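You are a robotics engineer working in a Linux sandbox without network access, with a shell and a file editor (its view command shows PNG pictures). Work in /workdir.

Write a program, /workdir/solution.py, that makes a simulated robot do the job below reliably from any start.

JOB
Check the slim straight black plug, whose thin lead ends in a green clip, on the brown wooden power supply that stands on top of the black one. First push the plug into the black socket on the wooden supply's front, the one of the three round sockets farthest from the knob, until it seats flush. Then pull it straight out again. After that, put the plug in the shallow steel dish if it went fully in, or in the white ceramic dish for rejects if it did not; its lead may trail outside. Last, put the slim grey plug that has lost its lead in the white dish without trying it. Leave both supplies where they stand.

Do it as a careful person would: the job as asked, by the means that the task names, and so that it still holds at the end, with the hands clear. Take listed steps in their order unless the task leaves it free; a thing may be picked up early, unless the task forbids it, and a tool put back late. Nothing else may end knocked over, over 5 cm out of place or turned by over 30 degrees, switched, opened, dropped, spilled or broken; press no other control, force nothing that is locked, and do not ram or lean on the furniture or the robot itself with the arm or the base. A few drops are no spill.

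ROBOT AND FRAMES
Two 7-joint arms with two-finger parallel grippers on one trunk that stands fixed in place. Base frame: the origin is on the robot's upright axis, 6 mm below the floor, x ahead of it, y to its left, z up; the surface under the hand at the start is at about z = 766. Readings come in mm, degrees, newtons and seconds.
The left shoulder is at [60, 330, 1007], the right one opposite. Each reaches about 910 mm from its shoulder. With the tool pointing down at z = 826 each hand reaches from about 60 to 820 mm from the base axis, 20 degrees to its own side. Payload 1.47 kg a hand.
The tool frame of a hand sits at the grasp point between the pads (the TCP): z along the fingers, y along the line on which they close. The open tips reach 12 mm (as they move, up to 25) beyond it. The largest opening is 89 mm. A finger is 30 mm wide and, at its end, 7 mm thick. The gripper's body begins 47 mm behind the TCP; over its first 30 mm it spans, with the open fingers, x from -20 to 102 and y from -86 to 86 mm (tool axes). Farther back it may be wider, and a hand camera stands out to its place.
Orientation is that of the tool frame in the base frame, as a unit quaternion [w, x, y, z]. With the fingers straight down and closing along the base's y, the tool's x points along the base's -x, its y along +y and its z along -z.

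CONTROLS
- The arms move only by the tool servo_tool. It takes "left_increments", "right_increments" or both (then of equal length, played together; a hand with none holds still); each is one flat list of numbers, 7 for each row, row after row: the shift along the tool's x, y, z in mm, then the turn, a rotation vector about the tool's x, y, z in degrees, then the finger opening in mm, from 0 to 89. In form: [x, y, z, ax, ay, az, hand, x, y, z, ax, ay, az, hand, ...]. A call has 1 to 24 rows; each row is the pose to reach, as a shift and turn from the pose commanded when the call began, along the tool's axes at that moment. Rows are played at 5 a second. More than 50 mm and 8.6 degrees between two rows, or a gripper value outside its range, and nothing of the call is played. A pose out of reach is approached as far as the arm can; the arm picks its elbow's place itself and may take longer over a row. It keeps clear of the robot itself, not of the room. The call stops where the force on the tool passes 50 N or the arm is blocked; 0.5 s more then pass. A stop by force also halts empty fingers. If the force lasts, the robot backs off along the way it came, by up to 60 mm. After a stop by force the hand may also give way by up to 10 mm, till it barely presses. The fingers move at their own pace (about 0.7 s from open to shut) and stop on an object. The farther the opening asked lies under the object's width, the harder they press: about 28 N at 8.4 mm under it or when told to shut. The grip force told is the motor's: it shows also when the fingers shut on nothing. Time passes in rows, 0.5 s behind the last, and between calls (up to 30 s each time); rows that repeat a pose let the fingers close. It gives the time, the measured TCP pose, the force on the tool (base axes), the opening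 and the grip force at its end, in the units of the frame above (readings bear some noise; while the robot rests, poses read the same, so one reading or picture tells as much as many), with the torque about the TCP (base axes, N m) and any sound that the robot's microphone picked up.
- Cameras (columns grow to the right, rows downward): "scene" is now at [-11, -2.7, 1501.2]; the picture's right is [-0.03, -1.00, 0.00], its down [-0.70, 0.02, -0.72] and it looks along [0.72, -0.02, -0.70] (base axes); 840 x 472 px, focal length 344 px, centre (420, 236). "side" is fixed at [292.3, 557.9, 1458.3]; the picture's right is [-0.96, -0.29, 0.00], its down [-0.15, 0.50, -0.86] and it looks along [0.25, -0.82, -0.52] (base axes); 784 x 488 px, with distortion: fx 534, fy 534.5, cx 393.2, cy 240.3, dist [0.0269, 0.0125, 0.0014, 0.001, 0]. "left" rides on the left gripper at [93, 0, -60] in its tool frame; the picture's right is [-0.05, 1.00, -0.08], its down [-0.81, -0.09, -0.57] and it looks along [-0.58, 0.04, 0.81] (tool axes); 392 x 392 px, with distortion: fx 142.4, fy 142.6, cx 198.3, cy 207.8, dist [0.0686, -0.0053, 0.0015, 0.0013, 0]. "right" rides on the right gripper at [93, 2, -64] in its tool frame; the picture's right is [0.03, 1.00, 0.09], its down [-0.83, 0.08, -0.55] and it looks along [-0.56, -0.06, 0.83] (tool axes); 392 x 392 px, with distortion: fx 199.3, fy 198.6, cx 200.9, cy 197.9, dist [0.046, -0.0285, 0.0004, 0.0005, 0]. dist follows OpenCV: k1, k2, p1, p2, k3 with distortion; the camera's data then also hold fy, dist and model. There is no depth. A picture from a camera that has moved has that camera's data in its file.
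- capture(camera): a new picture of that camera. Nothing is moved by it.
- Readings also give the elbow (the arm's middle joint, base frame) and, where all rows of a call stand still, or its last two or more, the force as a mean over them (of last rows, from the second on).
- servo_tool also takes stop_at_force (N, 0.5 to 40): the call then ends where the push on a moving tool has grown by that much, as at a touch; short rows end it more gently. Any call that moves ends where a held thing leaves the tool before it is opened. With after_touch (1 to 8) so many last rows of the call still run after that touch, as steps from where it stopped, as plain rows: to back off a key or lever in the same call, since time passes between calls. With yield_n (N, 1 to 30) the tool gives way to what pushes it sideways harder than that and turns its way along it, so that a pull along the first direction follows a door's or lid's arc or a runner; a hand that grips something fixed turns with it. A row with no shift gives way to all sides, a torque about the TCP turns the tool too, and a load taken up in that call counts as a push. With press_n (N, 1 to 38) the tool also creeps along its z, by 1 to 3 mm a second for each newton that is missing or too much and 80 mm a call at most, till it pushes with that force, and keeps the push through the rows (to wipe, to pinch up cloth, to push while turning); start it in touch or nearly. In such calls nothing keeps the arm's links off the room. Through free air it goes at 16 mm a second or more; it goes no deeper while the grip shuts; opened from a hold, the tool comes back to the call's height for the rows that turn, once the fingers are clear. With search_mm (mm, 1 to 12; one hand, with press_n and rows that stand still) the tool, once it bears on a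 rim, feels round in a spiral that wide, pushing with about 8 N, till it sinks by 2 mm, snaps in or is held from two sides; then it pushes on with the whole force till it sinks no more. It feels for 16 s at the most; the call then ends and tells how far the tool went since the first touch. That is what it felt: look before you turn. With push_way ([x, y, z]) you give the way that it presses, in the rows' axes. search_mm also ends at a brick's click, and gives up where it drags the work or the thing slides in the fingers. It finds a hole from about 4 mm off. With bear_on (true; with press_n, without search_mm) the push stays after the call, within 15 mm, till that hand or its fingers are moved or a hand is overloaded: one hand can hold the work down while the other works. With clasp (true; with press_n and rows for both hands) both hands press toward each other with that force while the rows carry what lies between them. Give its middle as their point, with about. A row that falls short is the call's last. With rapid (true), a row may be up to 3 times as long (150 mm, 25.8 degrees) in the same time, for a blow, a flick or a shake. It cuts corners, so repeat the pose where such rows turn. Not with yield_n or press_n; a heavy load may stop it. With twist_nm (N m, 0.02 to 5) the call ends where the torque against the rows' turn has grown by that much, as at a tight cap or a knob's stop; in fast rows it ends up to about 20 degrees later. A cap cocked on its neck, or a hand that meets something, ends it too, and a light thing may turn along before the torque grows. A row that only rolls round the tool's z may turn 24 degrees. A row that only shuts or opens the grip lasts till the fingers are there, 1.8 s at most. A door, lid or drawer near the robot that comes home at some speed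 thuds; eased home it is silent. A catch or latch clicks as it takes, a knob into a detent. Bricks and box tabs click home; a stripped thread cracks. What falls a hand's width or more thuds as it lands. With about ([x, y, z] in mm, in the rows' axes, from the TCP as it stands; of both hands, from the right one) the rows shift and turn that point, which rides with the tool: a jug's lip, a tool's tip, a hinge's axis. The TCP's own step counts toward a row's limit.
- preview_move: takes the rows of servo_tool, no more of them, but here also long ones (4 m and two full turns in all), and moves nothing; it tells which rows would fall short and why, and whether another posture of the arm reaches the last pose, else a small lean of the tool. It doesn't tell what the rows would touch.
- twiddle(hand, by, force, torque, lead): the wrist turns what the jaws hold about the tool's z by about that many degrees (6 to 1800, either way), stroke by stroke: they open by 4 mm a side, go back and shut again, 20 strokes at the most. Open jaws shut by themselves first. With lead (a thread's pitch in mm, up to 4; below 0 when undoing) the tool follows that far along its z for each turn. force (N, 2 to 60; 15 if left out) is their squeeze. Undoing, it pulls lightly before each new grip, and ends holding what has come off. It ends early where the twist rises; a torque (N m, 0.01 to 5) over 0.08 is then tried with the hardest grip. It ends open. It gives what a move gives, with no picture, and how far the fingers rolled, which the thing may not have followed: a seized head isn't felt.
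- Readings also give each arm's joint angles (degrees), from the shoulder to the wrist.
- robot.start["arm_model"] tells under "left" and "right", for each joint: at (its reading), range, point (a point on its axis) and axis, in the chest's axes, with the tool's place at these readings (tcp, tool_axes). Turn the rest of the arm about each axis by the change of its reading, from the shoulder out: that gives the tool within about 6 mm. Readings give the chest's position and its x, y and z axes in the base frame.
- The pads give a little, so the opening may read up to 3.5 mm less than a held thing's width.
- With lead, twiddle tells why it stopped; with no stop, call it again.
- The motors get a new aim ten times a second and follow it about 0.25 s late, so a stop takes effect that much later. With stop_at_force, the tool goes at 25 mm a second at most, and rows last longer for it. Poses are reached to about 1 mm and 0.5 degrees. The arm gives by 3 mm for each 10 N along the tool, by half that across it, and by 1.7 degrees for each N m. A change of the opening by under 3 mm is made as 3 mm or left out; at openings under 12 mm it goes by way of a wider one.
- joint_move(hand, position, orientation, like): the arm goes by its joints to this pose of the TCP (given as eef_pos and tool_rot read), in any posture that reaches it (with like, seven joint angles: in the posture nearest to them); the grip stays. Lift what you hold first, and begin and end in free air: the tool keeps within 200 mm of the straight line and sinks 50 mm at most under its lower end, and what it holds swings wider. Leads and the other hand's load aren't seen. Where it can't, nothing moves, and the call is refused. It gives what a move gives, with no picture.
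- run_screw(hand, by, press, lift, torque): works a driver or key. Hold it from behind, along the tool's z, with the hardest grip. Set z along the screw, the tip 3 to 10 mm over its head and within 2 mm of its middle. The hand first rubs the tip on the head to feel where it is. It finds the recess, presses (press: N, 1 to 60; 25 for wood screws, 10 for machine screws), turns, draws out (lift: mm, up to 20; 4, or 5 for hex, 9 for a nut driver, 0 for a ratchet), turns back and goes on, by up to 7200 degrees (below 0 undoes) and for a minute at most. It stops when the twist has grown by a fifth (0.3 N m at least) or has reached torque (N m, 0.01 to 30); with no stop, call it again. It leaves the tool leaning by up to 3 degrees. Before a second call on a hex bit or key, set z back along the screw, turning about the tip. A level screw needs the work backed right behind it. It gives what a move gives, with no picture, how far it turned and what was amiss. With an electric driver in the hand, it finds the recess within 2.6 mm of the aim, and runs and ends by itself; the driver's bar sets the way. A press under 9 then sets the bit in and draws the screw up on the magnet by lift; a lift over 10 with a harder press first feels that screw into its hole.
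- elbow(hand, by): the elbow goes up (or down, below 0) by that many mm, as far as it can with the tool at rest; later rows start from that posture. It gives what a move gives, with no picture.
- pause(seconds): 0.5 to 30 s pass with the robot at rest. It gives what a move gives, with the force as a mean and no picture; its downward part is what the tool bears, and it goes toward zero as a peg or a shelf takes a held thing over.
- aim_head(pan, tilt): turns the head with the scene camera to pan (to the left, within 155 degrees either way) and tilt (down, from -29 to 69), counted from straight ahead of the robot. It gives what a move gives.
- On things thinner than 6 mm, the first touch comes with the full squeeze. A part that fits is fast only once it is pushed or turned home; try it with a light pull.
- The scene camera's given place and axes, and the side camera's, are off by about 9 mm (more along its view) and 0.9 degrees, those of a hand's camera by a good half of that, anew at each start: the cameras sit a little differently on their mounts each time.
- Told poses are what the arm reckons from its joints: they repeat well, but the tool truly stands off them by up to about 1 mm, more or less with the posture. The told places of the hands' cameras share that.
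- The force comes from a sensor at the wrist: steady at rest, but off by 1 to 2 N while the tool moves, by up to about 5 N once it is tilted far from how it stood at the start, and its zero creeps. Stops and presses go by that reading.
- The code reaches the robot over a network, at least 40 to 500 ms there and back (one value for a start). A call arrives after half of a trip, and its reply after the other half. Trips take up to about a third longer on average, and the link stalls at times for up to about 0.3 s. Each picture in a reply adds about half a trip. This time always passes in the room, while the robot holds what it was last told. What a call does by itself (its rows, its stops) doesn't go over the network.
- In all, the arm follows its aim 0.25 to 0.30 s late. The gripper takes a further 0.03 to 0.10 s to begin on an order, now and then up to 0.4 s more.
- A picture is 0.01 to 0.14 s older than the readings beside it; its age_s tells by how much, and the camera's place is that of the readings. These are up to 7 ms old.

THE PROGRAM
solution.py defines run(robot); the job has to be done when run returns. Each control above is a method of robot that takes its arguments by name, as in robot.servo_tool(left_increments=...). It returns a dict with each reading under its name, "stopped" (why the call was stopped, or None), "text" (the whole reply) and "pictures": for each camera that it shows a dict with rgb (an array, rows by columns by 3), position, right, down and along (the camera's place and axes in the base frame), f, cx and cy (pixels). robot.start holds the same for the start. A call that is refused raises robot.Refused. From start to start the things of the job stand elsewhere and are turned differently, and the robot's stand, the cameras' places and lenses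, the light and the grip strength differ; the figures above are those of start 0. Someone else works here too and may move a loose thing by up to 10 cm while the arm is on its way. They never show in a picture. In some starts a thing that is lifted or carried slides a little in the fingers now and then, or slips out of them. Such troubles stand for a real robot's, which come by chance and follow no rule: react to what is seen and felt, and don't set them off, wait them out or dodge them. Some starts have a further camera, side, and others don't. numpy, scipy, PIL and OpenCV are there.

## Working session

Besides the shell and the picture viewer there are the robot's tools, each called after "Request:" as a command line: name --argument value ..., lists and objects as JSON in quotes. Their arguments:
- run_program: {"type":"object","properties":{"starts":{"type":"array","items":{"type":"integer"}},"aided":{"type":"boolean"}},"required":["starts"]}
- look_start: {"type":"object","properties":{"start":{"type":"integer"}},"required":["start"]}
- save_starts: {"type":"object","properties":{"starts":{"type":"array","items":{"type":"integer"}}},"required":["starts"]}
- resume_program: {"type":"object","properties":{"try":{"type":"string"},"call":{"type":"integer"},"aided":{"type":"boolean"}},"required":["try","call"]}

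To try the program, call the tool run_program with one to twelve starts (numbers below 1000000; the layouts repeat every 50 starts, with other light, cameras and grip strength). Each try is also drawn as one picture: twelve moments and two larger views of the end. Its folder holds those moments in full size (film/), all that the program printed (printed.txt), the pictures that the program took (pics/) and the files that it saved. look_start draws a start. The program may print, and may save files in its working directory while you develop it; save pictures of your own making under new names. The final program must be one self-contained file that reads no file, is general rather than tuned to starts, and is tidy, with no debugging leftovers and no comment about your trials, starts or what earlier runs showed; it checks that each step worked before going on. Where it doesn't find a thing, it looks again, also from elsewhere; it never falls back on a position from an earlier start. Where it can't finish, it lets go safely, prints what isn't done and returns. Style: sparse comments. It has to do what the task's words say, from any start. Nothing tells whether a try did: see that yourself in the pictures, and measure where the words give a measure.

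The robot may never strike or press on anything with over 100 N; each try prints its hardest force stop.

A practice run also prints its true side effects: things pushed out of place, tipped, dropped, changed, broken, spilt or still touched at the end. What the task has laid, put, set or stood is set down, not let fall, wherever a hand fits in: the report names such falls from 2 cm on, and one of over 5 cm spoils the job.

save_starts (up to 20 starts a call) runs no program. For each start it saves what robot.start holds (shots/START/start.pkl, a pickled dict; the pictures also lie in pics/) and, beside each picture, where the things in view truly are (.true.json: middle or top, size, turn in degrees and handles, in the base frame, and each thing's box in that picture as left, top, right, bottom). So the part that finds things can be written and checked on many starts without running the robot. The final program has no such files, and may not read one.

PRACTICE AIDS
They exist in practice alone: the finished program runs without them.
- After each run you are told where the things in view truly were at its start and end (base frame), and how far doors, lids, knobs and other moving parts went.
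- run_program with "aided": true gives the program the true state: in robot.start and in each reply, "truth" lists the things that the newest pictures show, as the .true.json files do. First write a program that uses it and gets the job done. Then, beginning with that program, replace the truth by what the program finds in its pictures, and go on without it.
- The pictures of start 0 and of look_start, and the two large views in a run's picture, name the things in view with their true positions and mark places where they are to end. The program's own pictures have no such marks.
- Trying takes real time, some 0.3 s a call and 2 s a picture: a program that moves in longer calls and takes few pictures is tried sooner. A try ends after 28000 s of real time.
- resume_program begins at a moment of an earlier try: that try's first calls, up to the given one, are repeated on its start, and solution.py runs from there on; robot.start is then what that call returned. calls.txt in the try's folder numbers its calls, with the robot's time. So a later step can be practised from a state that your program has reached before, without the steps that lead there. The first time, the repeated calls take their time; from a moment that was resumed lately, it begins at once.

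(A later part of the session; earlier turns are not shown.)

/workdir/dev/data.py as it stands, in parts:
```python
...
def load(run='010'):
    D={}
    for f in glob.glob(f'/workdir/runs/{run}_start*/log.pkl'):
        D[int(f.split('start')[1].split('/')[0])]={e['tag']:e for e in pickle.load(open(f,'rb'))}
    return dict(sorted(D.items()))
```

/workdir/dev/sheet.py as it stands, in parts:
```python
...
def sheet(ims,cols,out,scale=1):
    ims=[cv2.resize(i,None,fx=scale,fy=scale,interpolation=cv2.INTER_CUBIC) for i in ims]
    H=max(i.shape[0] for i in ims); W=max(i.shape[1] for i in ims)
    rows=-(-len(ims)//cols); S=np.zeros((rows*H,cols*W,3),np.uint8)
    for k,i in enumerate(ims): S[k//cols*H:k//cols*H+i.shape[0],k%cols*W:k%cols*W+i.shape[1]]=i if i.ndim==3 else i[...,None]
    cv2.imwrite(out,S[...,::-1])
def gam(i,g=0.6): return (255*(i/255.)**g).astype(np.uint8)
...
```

```bash
cd /workdir && ls . dev runs | head -100 && cat dev/vision.py
```

```text
.:
dev
pics
runs
shots
solution.py
start0
tab.py
v

dev:
ba.pkl
cal.py
data.py
e1.py
e2.py
e3.py
e4.py
e5.py
e6.py
e7.py
e8.py
e9.py
geo.py
lib0.py
sheet.py
t1.pkl
t1.py
vision.py

runs:
002_start0
003_start0
004_start0
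005_start0
006_start0
007_start0
008_start0
009_start0
010_start0
010_start1
010_start10
010_start11
010_start2
010_start3
010_start4
010_start5
010_start6
010_start7
010_start8
010_start9
"""Try the black plug in the wooden supply's black socket, then sort both plugs into the dishes.

Lengths are in mm, angles in degrees and forces in N.
"""
import itertools
from collections import namedtuple

import cv2
import numpy as np
from scipy.optimize import minimize
from scipy.spatial.transform import Rotation

X, Y, Z = np.eye(3)

# Shapes. The supply's frame has its origin at the black socket, x into the case and y to the left.
BROWN, DARK, PALE, PINK = (140, 100, 85), (70, 70, 76), (190, 190, 195), (235, 185, 175)
WOOD, METAL = (105, 95, 88), (205, 205, 210)
FRONT = (-106.4, 24, -10.8, 53.5)
SOCKET_HEIGHT, CASE_TOP, CASE_ROLL = 156.5, 55, 2.7
Part = namedtuple('Part', 'y z half_y half_z is_round height colour')
FRONT_PARTS = (
    Part(0, 0, 4.3, 4.3, True, 2.8, DARK),
    Part(-25.9, 0, 5, 5, True, 2.8, (185, 80, 80)),
    Part(-58.8, 0, 5, 5, True, 2.8, (105, 108, 140)),
    Part(-15.4, 30.3, 22.8, 12.4, False, 2, DARK),
    Part(-57.1, 23.5, 7.6, 3.5, False, 1, (95, 95, 98)),
    Part(-80.5, 37.4, 8.2, 9.9, False, 2, (170, 170, 170)),
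    Part(-83.5, 9, 7.5, 7.5, True, 13, DARK),
)
FRONT_MARKS = (
    Part(0, 0, 3, 3, True, 2.8, (140, 140, 140)),
    Part(0, 0, 2, 2, True, 2.8, DARK),
    Part(-25.9, 0, 3, 3, True, 2.8, (170, 150, 150)),
    Part(-25.9, 0, 2, 2, True, 2.8, DARK),
    Part(-58.8, 0, 3, 3, True, 2.8, (150, 150, 155)),
    Part(-58.8, 0, 2, 2, True, 2.8, DARK),
    Part(-57.1, 24.2, 6, 1.3, False, 1, PALE),
)
# A plug's sections run back from its tip: (from, to, radius, colour).
Plug = namedtuple('Plug', 'name sections length radius middle')
BLACK = Plug('black plug', ((0, 14.5, 2, METAL), (14.5, 37, 4.3, DARK), (37, 43, 3, DARK), (43, 60, 1, DARK)),
             43, 4.4, 27)
GREY = Plug('grey plug', ((0, 13.5, 2, METAL), (13.5, 28, 4.4, (170, 172, 210)), (28, 33.5, 3.3, (170, 172, 210))),
            33, 4.2, 21)
Dish = namedtuple('Dish', 'name radius height floor_radius')
STEEL = Dish('steel dish', 49.5, 19, 37)
WHITE = Dish('white dish', 37.5, 35, 25)


def turn(axis, degrees):
    return Rotation.from_rotvec(np.multiply(axis, degrees), degrees=True).as_matrix()


def ahead(heading):
    return turn(Z, heading) @ X


def grid(*ranges):
    return np.stack(np.meshgrid(*ranges, indexing='ij'), -1).astype(float)


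def span(half, step):
    return np.arange(-(half // step), half // step + 1) * step


def blur(image, sigma):
    return cv2.GaussianBlur(np.float32(image), (0, 0), sigma)


def likeness(seen, model):
    """Normalised correlation of colour lists, damped where the picture is featureless."""
    seen = seen - seen.mean(-2, keepdims=True)
    model = model - model.mean(0)
    spread = (seen ** 2).mean((-1, -2)) + 16
    return (seen * model).mean((-1, -2)) / np.sqrt(spread * (model ** 2).mean())


def climb(score, start, steps):
    """The nearest maximum of score and its value; entries whose step is 0 stay fixed."""
    basis = np.diag(np.array(steps, float))[np.flatnonzero(steps)]
    simplex = np.vstack([np.zeros(len(basis)), np.eye(len(basis))])
    best = minimize(lambda v: -score(start + v @ basis), simplex[0], method='Nelder-Mead',
                    options=dict(initial_simplex=simplex, xatol=0.02, fatol=1e-5, maxfev=600))
    return start + best.x @ basis, -best.fun


class View:
    """A picture that can be sampled at points of the base frame."""

    def __init__(self, picture, shift=0):
        self.image = np.float32(255 * (picture['rgb'] / 255) ** 0.6)
        self.eye = np.array(picture['position'], float) + shift
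        self.axes = np.column_stack([picture[key] for key in ('right', 'down', 'along')])
        self.focal = picture['f'], picture.get('fy', picture['f'])
        self.centre = picture['cx'], picture['cy']
        self.dist = picture.get('dist', [0] * 5)

    def sample(self, points):
        local = (points - self.eye) @ self.axes
        depth = np.maximum(local[..., 2], 1)
        x, y = local[..., 0] / depth, local[..., 1] / depth
        k1, k2, p1, p2, k3 = self.dist
        r = np.minimum(x * x + y * y, 2.5)
        gain = 1 + r * (k1 + r * (k2 + r * k3)) + 2 * np.clip(p1 * y + p2 * x, -0.1, 0.1)
        u = self.focal[0] * (x * gain + p2 * r) + self.centre[0]
        v = self.focal[1] * (y * gain + p1 * r) + self.centre[1]
        maps = [np.float32(m).reshape(-1, m.shape[-1]) for m in (u, v)]
        return cv2.remap(self.image, *maps, cv2.INTER_LINEAR, borderValue=WOOD).reshape(points.shape)

    def pixel_size(self, point):
        return np.linalg.norm(point - self.eye) / self.focal[0]


def finger_outline(gap):
    """Points on the fingertips' outline in the tool frame, and the way outward at each."""
    tip = np.array([0, gap / 2, np.sqrt(55 ** 2 - (gap / 2 - 9) ** 2) - 31])
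    edges = (((15.5, 2.5, 0), (15.5, 6.5, 0), (0.7, 0, 0.7)), ((15.5, 7, -1), (15.5, 7, -9), (0, 1, 0)),
             ((12, 0, -1), (-12, 0, -1), (0, -0.7, 0.7)), ((-15, 0, -4), (-15, 0, -22), (-0.7, -0.7, 0)))
    points = np.vstack([np.linspace(a, b, 10) + tip for a, b, _ in edges])
    outward = np.repeat([way for _, _, way in edges], 10, axis=0)
    return np.vstack([points, points * [1, -1, 1]]), np.vstack([outward, outward * [1, -1, 1]])


def find_mount(shots):
    """How far the hand camera sits from its told place (tool axes), by the fingers it sees."""
    mount = np.zeros(3)
    for half, step, width in ((18, 1.5, 1.6), (2.5, 0.5, 0.8), (0.8, 0.1, 0.6)):
        tries = mount + grid(*[span(half, step)] * 3).reshape(-1, 1, 3)
        score = 0
        for view, (place, axes), gap in shots:
            points, outward = finger_outline(gap)
            outer, inner = (view.sample(place + (points + side * outward - tries) @ axes.T).mean(-1)
                            for side in (width, -width))
            score = score + np.tanh((outer - inner) * width / 100).mean(1) / len(shots)
        mount = tries[score.argmax(), 0]
    return mount, score.max()


def supply_axes(pose):
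    return turn(Z, pose[3]) @ turn(X, pose[4])


def paint_front(points, eye):
    """Colours seen from eye at points of the supply's front plane, both in the supply's frame."""
    colours = np.full(points.shape, BROWN, np.float32)
    slope = (eye - points) / -eye[0]
    layers = [(part, level) for part in FRONT_PARTS for level in np.linspace(0, part.height, 7)]
    for part, level in layers + [(mark, mark.height) for mark in FRONT_MARKS]:
        off = abs((points + level * slope)[..., 1:] - [part.y, part.z]) / [part.half_y, part.half_z]
        colours[(np.linalg.norm(off, axis=-1) if part.is_round else off.max(-1)) < 1] = part.colour
    return colours


def stack_model():
    """Coloured points on the wooden supply's front and top and on the black supply's front."""
    front = grid([0], np.arange(-103, 24, 5), np.arange(-5, 53, 7)).reshape(-1, 3)
    top = grid(np.arange(6, 172, 20), np.arange(-99, 20, 11.6), [CASE_TOP]).reshape(-1, 3)
    below = grid([-9], np.arange(-70, 10, 12), np.arange(-130, -12, 16)).reshape(-1, 3)
    colours = (paint_front(front, np.array([-500, -40, 350])),
               np.where(abs(top[:, 1:2] + 41) < 52, PINK, (125, 100, 108)),
               np.where((below[:, 1:2] > -54) & (below[:, 2:] < -24), (170, 170, 175), DARK))
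    return np.vstack([front, top, below]), np.vstack(colours)


def find_stack(view, places, yaws, free_height):
    """Rough pose (x, y, z, yaw, roll) of the wooden supply among the given ones, and its score."""
    points, colours = stack_model()
    found = []
    places = places.reshape(-1, 1, 3)
    for yaw, some in itertools.product(yaws, np.array_split(places, 1 + len(places) // 1000)):
        scores = likeness(view.sample(some + points @ supply_axes([0, 0, 0, yaw, CASE_ROLL]).T), colours)
        found.append((scores.max(), *some[scores.argmax(), 0], yaw, CASE_ROLL))
    return climb(lambda pose: likeness(view.sample(pose[:3] + points @ supply_axes(pose).T), colours),
                 np.array(max(found)[1:]), (4, 4, 4 * free_height, 3, 0))


def fit_front(views, pose, free_turn):
    """Exact pose of the wooden supply from the parts on its front, and its score."""
    step = 0.4
    points = grid([0], np.arange(*FRONT[:2], step), np.arange(*FRONT[2:], step))[0]
    sparse = points[::2, ::2]
    patches = [(abs(sparse[..., 1:] - [part.y, part.z]) < [part.half_y + 4, part.half_z + 4]).all(-1)
               for part in FRONT_PARTS[:-1]]
    used = np.any(patches, axis=0)
    sparse, patches = sparse[used], [patch[used] for patch in patches]

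    def score(pose):
        seen = [view.sample(pose[:3] + sparse @ supply_axes(pose).T) for view in views]
        return np.mean([likeness(a[patch], b[patch]) for a, b in zip(seen, models) for patch in patches])

    for sigma in (2, 0.7, 0.7):
        eyes = [(view.eye - pose[:3]) @ supply_axes(pose) for view in views]
        models = [blur(paint_front(points, eye), sigma / step)[::2, ::2][used] for eye in eyes]
        pose, quality = climb(score, pose, sigma * np.array([1, 1, 1, free_turn, free_turn / 2]))
    return pose, quality


def find_dish(view, dish, places):
    """The place among the given ones where the dish's rim shows best, and its score."""
    outward = np.array([ahead(heading) for heading in range(0, 360, 10)])

    def score(feet, width):
        rim = feet[..., None, :] + dish.height * Z
        inner, outer = (view.sample(rim + outward * (dish.radius + side)) for side in (-width, width))
        floor = view.sample(feet[..., None, :] + outward * 0.7 * dish.floor_radius + dish.height / 2 * Z)
        edge = np.tanh((inner - outer) @ [-0.5, 0, 1.5] / 20).mean(-1)
        bright = np.tanh((floor - outer)[..., 2] / 20).mean(-1)
        return np.minimum(edge, bright) + edge / 10

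    places = places.reshape(-1, 3)
    scores = np.concatenate([score(some, 4) for some in np.array_split(places, 1 + len(places) // 5000)])
    near = places[scores.argmax()] + grid(span(6, 0.5), span(6, 0.5), [0]).reshape(-1, 3)
    scores = (score(near, 4) + score(near, 1.5)) / 2
    return near[scores.argmax()], scores.max()


def plug_model(plug, ground, step, sigma):
    """Points round a plug whose tip is at the origin and points along x, and their colours."""
    fine = grid(np.arange(-plug.length - 6, 7, step / 3), span(8, step / 3), [0])[:, :, 0]
    colours = np.full(fine.shape, ground, np.float32)
    for start, end, radius, colour in plug.sections:
        colours[(-fine[..., 0] >= start) & (-fine[..., 0] < end) & (abs(fine[..., 1]) < radius)] = colour
    return fine[1::3, 1::3], np.ascontiguousarray(blur(colours, 3 * sigma / step)[1::3, 1::3])


def plug_score(view, points, colours, pose):
    seen = view.sample(pose[:3] + points @ turn(Z, pose[3]).T)
    return likeness(seen.reshape(-1, 3), colours.reshape(-1, 3))


def find_plugs(view, plug, ground, centre, reach, count=1):
    """The likeliest poses (tip x, y, z and heading) of a plug lying level with centre, with their scores."""
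    sigma = 0.6 * view.pixel_size(centre)
    step = np.clip(sigma, 0.8, 1.5)
    points, colours = plug_model(plug, ground, step, max(sigma, 0.9))
    model = colours - colours.mean((0, 1))
    rows, cols = points.shape[:2]
    area = grid(span(reach + 30, step), span(reach + 10, step), [0])[:, :, 0]
    peaks = []
    for heading in range(0, 360, 10):
        seen = view.sample(centre + area @ turn(Z, heading).T)
        match = cv2.matchTemplate(seen, model, cv2.TM_CCORR) / model.size
        mean, square = (cv2.blur(a, (cols, rows), anchor=(0, 0))[:1 - rows, :1 - cols] for a in (seen, seen ** 2))
        match /= np.sqrt(((square - mean ** 2).mean(-1) + 16) * model.var())
        top = np.argwhere(match >= cv2.dilate(match, np.ones((15, 15))))
        for i, j in top[np.argsort(-match[tuple(top.T)])[:count]]:
            peaks.append((match[i, j], *(centre + turn(Z, heading) @ (area[i, j] - points[0, 0])), heading))
    points, colours = plug_model(plug, ground, 0.5, sigma)
    found = []
    for peak in sorted(peaks, reverse=True):
        if len(found) < count and all(np.linalg.norm(pose[:3] - peak[1:4]) > 20 for pose, _ in found):
            found.append(climb(lambda pose: plug_score(view, points, colours, pose), np.array(peak[1:]), (1, 1, 0, 4)))
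    return sorted(found, key=lambda item: -item[1])
```

```bash
cd /workdir && cat dev/lib0.py dev/e9.py dev/data.py dev/t1.py dev/geo.py dev/sheet.py tab.py
```

```text
import numpy as np, cv2, pickle
from scipy.spatial.transform import Rotation as Rot
np.set_printoptions(precision=2, suppress=True, linewidth=160)

def unit(v):
    v=np.asarray(v,float); return v/np.linalg.norm(v)
def tool(heading, lean):
    h,l=np.radians([heading,lean])
    f=np.array([np.cos(h),np.sin(h),0]); up=np.array([0,0,1.])
    z=f*np.sin(l)-up*np.cos(l); x=f*np.cos(l)+up*np.sin(l)
    return np.column_stack([x,np.cross(z,x),z])
class Bot:
    def __init__(s,robot):
        s.r=robot; s.st=dict(robot.start); s.grip={h:(0. if s.st[h+'_gripper_force']>5 else min(89.,s.st[h+'_finger_gap'])) for h in ('left','right') if h+'_finger_gap' in s.st}; s.T={}; s.log=[]; s.note(robot.start)
    def note(s,o):
        s.st.update(o)
        t=o.get('truth')
        if t:
            for x in (t['things'] if isinstance(t,dict) else t): s.T[x['name']]=x
        return o
    def pose(s,h):
        w,x,y,z=s.st[h+'_tool_rot']
        return np.array(s.st[h+'_eef_pos'],float),Rot.from_quat([x,y,z,w]).as_matrix()
    def move(s,h,p=None,R=None,grip=None,step=45,turn=8,hold=0,**kw):
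        p0,R0=s.pose(h)
        d=np.zeros(3) if p is None else R0.T@(np.asarray(p,float)-p0)
        rv=np.zeros(3) if R is None else Rot.from_matrix(R0.T@R).as_rotvec(degrees=True)
        if grip is not None: s.grip[h]=grip
        n=max(1,int(np.ceil(max(np.linalg.norm(d)/step,np.linalg.norm(rv)/turn))))
        m=min(n,24-hold)
        rows=[]
        for i in list(range(1,m+1))+[m]*hold: rows+=[*(d*i/n),*(rv*i/n),s.grip[h]]
        o=s.note(s.r.servo_tool(**{h+'_increments':[float(v) for v in rows]},**kw))
        if m<n and not o['stopped']: return s.move(h,p,R,None,step,turn,hold,**kw)
        return o
    def cap(s,c,tag=''):
        o=s.note(s.r.capture(camera=c)); pic=o['pictures'][c]
        s.log.append(dict(tag=tag,cam=c,pic=pic,L=s.pose('left'),R=s.pose('right'),T=dict(s.T),gap=(s.st['left_finger_gap'],s.st['right_finger_gap'])))
        return pic
    def show(s,h,tag=''):
        st=s.st
        print(tag,'t',st['clock'],'p',st[h+'_eef_pos'],'F',st[h+'_wrist_force'],'M',st[h+'_ft_torque'],'gap',st[h+'_finger_gap'],st[h+'_gripper_force'],st['stopped'])
    def save(s):
        pickle.dump(s.log,open('log.pkl','wb'))
def extra(o): return [l for l in o['text'].split('\n') if not l.startswith(('left','right','chest','head','clock'))]
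def rot(ax,deg): return Rot.from_rotvec(unit(ax)*deg,degrees=True).as_matrix()
def short(b,n): 
    t=b.T[n]; return (t['centre'],t.get('yaw'),t.get('tilt'))
def run(robot):
    b=Bot(robot); h='right'
    b.move('left',[300,330,1200]); b.move(h,[330,-380,1200],tool(90,0))
    b.note(robot.aim_head(pan=-3,tilt=46)); b.cap('scene','scene')
    T=lambda n: np.array(b.T[n]['centre'])
    yaw=b.T['wooden power supply']['yaw']+90; Q=rot([0,0,1],yaw); K=T('wooden power supply')+Q@[-86,41.5,-17.5]
    b.move(h,K+Q@[-150,-30,0],tool(yaw,65)); b.cap(h,'panel0')
    b.move(h,K+Q@[-100,-30,-35],tool(yaw,65),grip=50,hold=2); b.cap(h,'panel1')
    b.move(h,K+Q@[-100,30,-35],tool(yaw,65),grip=20,hold=2); b.cap(h,'panel2')
    R0=tool(yaw,60); tip=R0.T@(Q@[44,0,-21.2]); R=rot(Q[:,0],48)@R0
    b.move(h,K-R@tip-Q[:,0]*60,R,grip=8,hold=2); b.cap(h,'near0')
    b.move(h,K-R@tip-Q[:,0]*25,R); b.cap(h,'near1')
    b.move(h,[480,-100,980],tool(45,40),grip=89)
    b.move(h,[420,-60,950],tool(90,35)); b.cap(h,'survey0')
    b.move(h,[420,-260,950],tool(90,35)); b.cap(h,'survey1')
    P=T('straight black plug'); hd=b.T['straight black plug']['yaw']+90; a=rot([0,0,1],hd)[:,0]
    b.move(h,P-a*35+[0,0,75],tool(hd,45),grip=40); b.cap(h,'black0')
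    b.move(h,P-a*24+[0,0,45],tool(hd,55),grip=22,hold=1); b.cap(h,'black1')
    b.move(h,P-a*24+[0,0,100],tool(hd,45),grip=40)
    P=T('straight grey plug'); hd=b.T['straight grey plug']['yaw']+90; a=rot([0,0,1],hd)[:,0]
    b.move(h,P-a*30+[0,0,85],tool(hd,30)); b.cap(h,'grey0')
    b.move(h,P+[0,0,65],tool(hd,0),grip=24); b.cap(h,'grey1')
    b.move(h,P+[0,0,110],tool(hd,0),grip=8)
    for n in ('white solvent dish','steel parts dish'):
        b.move(h,T(n)+[0,-70,110],tool(90,30)); b.cap(h,n[:5])
    b.save()
import pickle,glob,numpy as np,cv2
from sheet import sheet,gam
np.set_printoptions(precision=2,suppress=True,linewidth=170)
def load(run='010'):
    D={}
    for f in glob.glob(f'/workdir/runs/{run}_start*/log.pkl'):
        D[int(f.split('start')[1].split('/')[0])]={e['tag']:e for e in pickle.load(open(f,'rb'))}
    return dict(sorted(D.items()))
from data import *; from vision import *; import time
D=load(); X_=pickle.load(open('ba.pkl','rb')); out={}
for s in D:
    d=D[s]; T=d['steel']['T']; t0=time.time()
    m,q=find_mount([(View(d[t]['pic']),d[t]['R'],d[t]['gap'][1]) for t in ('panel0','panel1')])
    V={t:View(e['pic'],e['R'][1]@m if t!='scene' else 0) for t,e in d.items()}
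    t=T['wooden power supply']; yaw=t['yaw']+90; K=np.r_[t['centre']+turn(Z,yaw)@[-86,41.5,-17.5],yaw,2.7]
    p0,q0=find_stack(V['scene'],grid(np.arange(500,950,8),np.arange(-450,350,8),[760+156]),(-15,0,15),0)
    p1,q1=find_stack(V['panel0'],p0[:3]+grid(span(48,4),span(36,4),span(20,4)),[p0[3]],1)
    p2,q2=fit_front([V['panel0']],p1,1)
    p3,q3=fit_front([V[t] for t in ('panel0','panel1','panel2')],p2,1)
    p4,q4=fit_front([V['near0']],p3,0); p5,q5=fit_front([V['near1']],p3,0)
    out[s]=(m,p3)
    print(s,np.array([q,q0,q1,q2,q3,q4,q5]),(p0-K)[:4].round(),(p1-K)[:4].round(),p3-K,(p4-p3)[:3],(p5-p3)[:3],round(time.time()-t0))
pickle.dump(out,open('t1.pkl','wb'))
import numpy as np, cv2
def axes(pic): return np.column_stack([pic['right'],pic['down'],pic['along']])
def intr(pic):
    return np.array([[pic['f'],0,pic['cx']],[0,pic.get('fy',pic['f']),pic['cy']],[0,0,1.]]), np.array(pic.get('dist',np.zeros(5)),float)
def project(pic,P):
    P=np.asarray(P,float); q=(P-pic['position'])@axes(pic)
    x,y=q[...,0]/q[...,2],q[...,1]/q[...,2]
    K,(k1,k2,p1,p2,k3)=intr(pic); r=x*x+y*y; g=1+r*(k1+r*(k2+r*k3))
    return np.stack([K[0,0]*(x*g+2*p1*x*y+p2*(r+2*x*x))+K[0,2],K[1,1]*(y*g+p1*(r+2*y*y)+2*p2*x*y)+K[1,2]],-1)
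def ray(pic,uv):
    K,d=intr(pic); uv=np.asarray(uv,float)
    n=cv2.undistortPoints(uv.reshape(-1,1,2),K,d).reshape(-1,2)
    r=np.c_[n,np.ones(len(n))]@axes(pic).T
    return (r/np.linalg.norm(r,axis=1)[:,None]).reshape(uv.shape[:-1]+(3,))
def rect(pic,o,u,v,w,h,res):
    a,b=np.meshgrid(np.arange(w)*res,np.arange(h)*res)
    m=project(pic,np.asarray(o,float)+a[...,None]*np.asarray(u)+b[...,None]*np.asarray(v)).astype(np.float32)
    return cv2.remap(pic['rgb'],m[...,0],m[...,1],cv2.INTER_CUBIC)
def tri(pics,uvs):
    A=np.zeros((3,3));b=np.zeros(3)
    for p,uv in zip(pics,uvs):
        r=ray(p,uv);M=np.eye(3)-np.outer(r,r);A+=M;b+=M@p['position']
    X=np.linalg.solve(A,b); return X,[project(p,X)-uv for p,uv in zip(pics,uvs)]
import sys,pickle,cv2,numpy as np
def sheet(ims,cols,out,scale=1):
    ims=[cv2.resize(i,None,fx=scale,fy=scale,interpolation=cv2.INTER_CUBIC) for i in ims]
    H=max(i.shape[0] for i in ims); W=max(i.shape[1] for i in ims)
    rows=-(-len(ims)//cols); S=np.zeros((rows*H,cols*W,3),np.uint8)
    for k,i in enumerate(ims): S[k//cols*H:k//cols*H+i.shape[0],k%cols*W:k%cols*W+i.shape[1]]=i if i.ndim==3 else i[...,None]
    cv2.imwrite(out,S[...,::-1])
def gam(i,g=0.6): return (255*(i/255.)**g).astype(np.uint8)
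if __name__=='__main__':
    L=pickle.load(open(sys.argv[1]+'/log.pkl','rb'))
    idx=[int(x) for x in sys.argv[2].split(',')]
    sheet([gam(L[i]['pic']['rgb'],0.7) for i in idx],int(sys.argv[3]),'/workdir/v/a.png',float(sys.argv[4]))
import json,glob,pickle,sys,os
for s in sorted(int(x) for x in os.listdir('shots')):
    T={}
    for f in glob.glob(f'shots/{s}/pics/*.true.json'):
        for t in json.load(open(f))['things']: T[t['name']]=t
    d=pickle.load(open(f'shots/{s}/start.pkl','rb'))
    print(s,d['left_eef_pos'],d['right_eef_pos'],d['head pan, tilt'],list(d['pictures']),[round(d['pictures'][c]['f']) for c in d['pictures']])
    for n in sorted(T):
        t=T[n]; print('   ',n,t['centre'],t.get('size'),t.get('yaw'),t.get('tilt'),t.get('foot_top_z'),t.get('corners',''), {k:v for k,v in t.items() if k not in ('name','centre','size','yaw','tilt','foot_top_z','corners','box','top_z')})
```

View /workdir/start0/pics/000_scene.png

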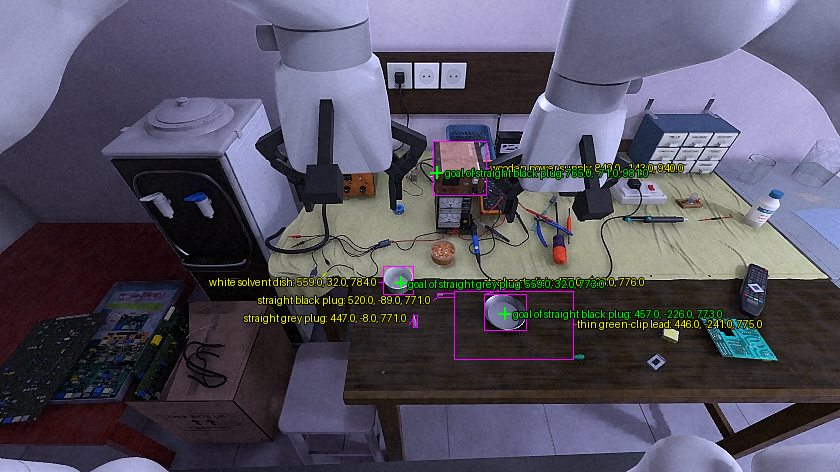

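```bash
cd /workdir && python tab.py | head -42; cd dev && python -c "
from data import *
D=load()
sheet([gam(D[0][t]['pic']['rgb'],0.7) for t in D[0] if t!='scene'],5,'../v/a.png',1)
"
```

```text
0 [313.9, 63.9, 1253.4] [345.3, -185.2, 1200.8] [-1.7, 44.2] ['scene', 'right', 'left', 'side'] [344, 199, 142, 534]
    steel parts dish [457.0, -226.0, 776.0] [100.0, 98.0, 19.0] 175.0 0 [766.0, 786.0]  {}
    straight black plug [520.0, -89.0, 771.0] [9.0, 9.0, 41.0] -2.0 90 [766.0, 776.0]  {}
    straight grey plug [447.0, -8.0, 771.0] [8.0, 8.0, 33.0] -85.0 90 [766.0, 775.0]  {}
    thin green-clip lead [446.0, -241.0, 775.0] None None None None [[531.0, -204.0, 768.0], [519.0, -108.0, 771.0], [342.0, -316.0, 767.0], [342.0, -358.0, 771.0]] {}
    white solvent dish [559.0, 32.0, 784.0] [76.0, 74.0, 35.0] 177.0 0 [766.0, 801.0]  {}
    wooden power supply [849.0, -143.0, 940.0] [136.0, 172.0, 74.0] -92.0 3 [900.0, 980.0]  {}
1 [299.6, 112.4, 1271.5] [291.2, -133.2, 1278.1] [5.4, 49.0] ['scene', 'right', 'left', 'side'] [312, 202, 198, 490]
    steel parts dish [413.0, -182.0, 776.0] [100.0, 98.0, 19.0] 144.0 0 [766.0, 786.0]  {}
    straight black plug [497.0, -40.0, 771.0] [9.0, 9.0, 41.0] 2.0 90 [766.0, 776.0]  {}
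    straight grey plug [446.0, 43.0, 770.0] [8.0, 8.0, 33.0] -82.0 90 [766.0, 775.0]  {}
    white solvent dish [289.0, 146.0, 784.0] [76.0, 74.0, 35.0] -94.0 0 [766.0, 801.0]  {}
    wooden power supply [832.0, -73.0, 940.0] [136.0, 172.0, 74.0] -91.0 3 [900.0, 980.0]  {}
2 [351.5, 173.2, 1224.2] [351.4, -173.7, 1234.8] [13.8, 46.7] ['scene', 'right', 'left', 'side'] [383, 171, 176, 553]
    steel parts dish [362.0, -39.0, 767.0] [100.0, 98.0, 19.0] -66.0 0 [757.0, 776.0]  {}
    straight black plug [537.0, -47.0, 762.0] [9.0, 9.0, 41.0] 3.0 89 [757.0, 766.0]  {}
    straight grey plug [462.0, 45.0, 761.0] [8.0, 8.0, 33.0] -73.0 90 [757.0, 765.0]  {}
    white solvent dish [403.0, 129.0, 774.0] [76.0, 74.0, 35.0] -11.0 0 [757.0, 792.0]  {}
    wooden power supply [870.0, -74.0, 931.0] [136.0, 172.0, 74.0] -87.0 3 [891.0, 971.0]  {}
3 [300.3, 111.7, 1287.4] [282.0, -151.7, 1303.3] [-12.9, 54.2] ['scene', 'right', 'left', 'side'] [310, 204, 179, 543]
    steel parts dish [416.0, -127.0, 779.0] [100.0, 98.0, 19.0] -97.0 0 [770.0, 789.0]  {}
    straight black plug [483.0, -79.0, 774.0] [9.0, 9.0, 41.0] -4.0 90 [769.0, 779.0]  {}
    straight grey plug [425.0, 19.0, 774.0] [8.0, 8.0, 33.0] -89.0 90 [770.0, 778.0]  {}
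    white solvent dish [283.0, 115.0, 787.0] [76.0, 74.0, 35.0] 154.0 0 [770.0, 804.0]  {}
    wooden power supply [813.0, -147.0, 943.0] [136.0, 172.0, 74.0] -96.0 3 [903.0, 984.0]  {}
4 [358.2, 157.6, 1212.2] [353.2, -168.7, 1192.5] [-30.5, 51.8] ['scene', 'right', 'left', 'side'] [324, 176, 190, 574]
    steel parts dish [359.0, -205.0, 760.0] [100.0, 98.0, 19.0] 111.0 0 [751.0, 770.0]  {}
    straight black plug [467.0, -64.0, 755.0] [9.0, 9.0, 41.0] -5.0 90 [750.0, 760.0]  {}
    straight grey plug [421.0, 33.0, 755.0] [8.0, 8.0, 33.0] -102.0 90 [751.0, 759.0]  {}
    thin green-clip lead [392.0, -223.0, 757.0] None None None None [[468.0, -125.0, 752.0], [466.0, -84.0, 755.0], [274.0, -323.0, 755.0], [274.0, -323.0, 755.0]] {}
    white solvent dish [342.0, 102.0, 768.0] [76.0, 74.0, 35.0] 7.0 0 [751.0, 785.0]  {}
    wooden power supply [793.0, -138.0, 924.0] [136.0, 172.0, 74.0] -95.0 3 [884.0, 965.0]  {}
    wooden supply knob [696.0, -172.0, 911.0] None None None None  {'handles': [[694.0, -172.0, 911.0]], 'moves': 'turns', 'axis': [1.0, -0.09, 0.0], 'pivot': [703.0, -173.0, 911.0], 'now': -135.0, 'shut_open': [-135.0, 135.0]}
    wooden supply switch [699.0, -170.0, 939.0] None None None None  {'handles': [[695.0, -170.0, 943.0]], 'moves': 'turns', 'axis': [0.09, 0.99, 0.05], 'pivot': [702.0, -170.0, 940.0], 'now': -12.0, 'shut_open': [-12.0, 12.0]}
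5 [358.1, 158.7, 1223.5] [362.4, -148.3, 1242.6] [-14.7, 54.6] ['scene', 'right', 'left', 'side'] [361, 199, 167, 594]
    steel parts dish [348.0, -89.0, 779.0] [100.0, 98.0, 19.0] 79.0 0 [769.0, 788.0]  {}
    straight black plug [470.0, -16.0, 773.0] [9.0, 9.0, 41.0] 0.0 89 [769.0, 778.0]  {}
    straight grey plug [421.0, 66.0, 773.0] [8.0, 8.0, 33.0] -106.0 90 [769.0, 777.0]  {}
    white solvent dish [266.0, 44.0, 786.0] [76.0, 74.0, 35.0] -16.0 0 [769.0, 803.0]  {}
    wooden power supply [801.0, -64.0, 943.0] [136.0, 172.0, 74.0] -91.0 3 [903.0, 983.0]  {}
6 [289.4, 136.3, 1288.8] [363.4, -145.1, 1237.9] [11.6, 46.5] ['scene', 'right', 'left', 'side'] [392, 167, 171, 478]
    steel parts dish [351.0, -183.0, 779.0] [100.0, 98.0, 19.0] -115.0 0 [769.0, 789.0]  {}
```

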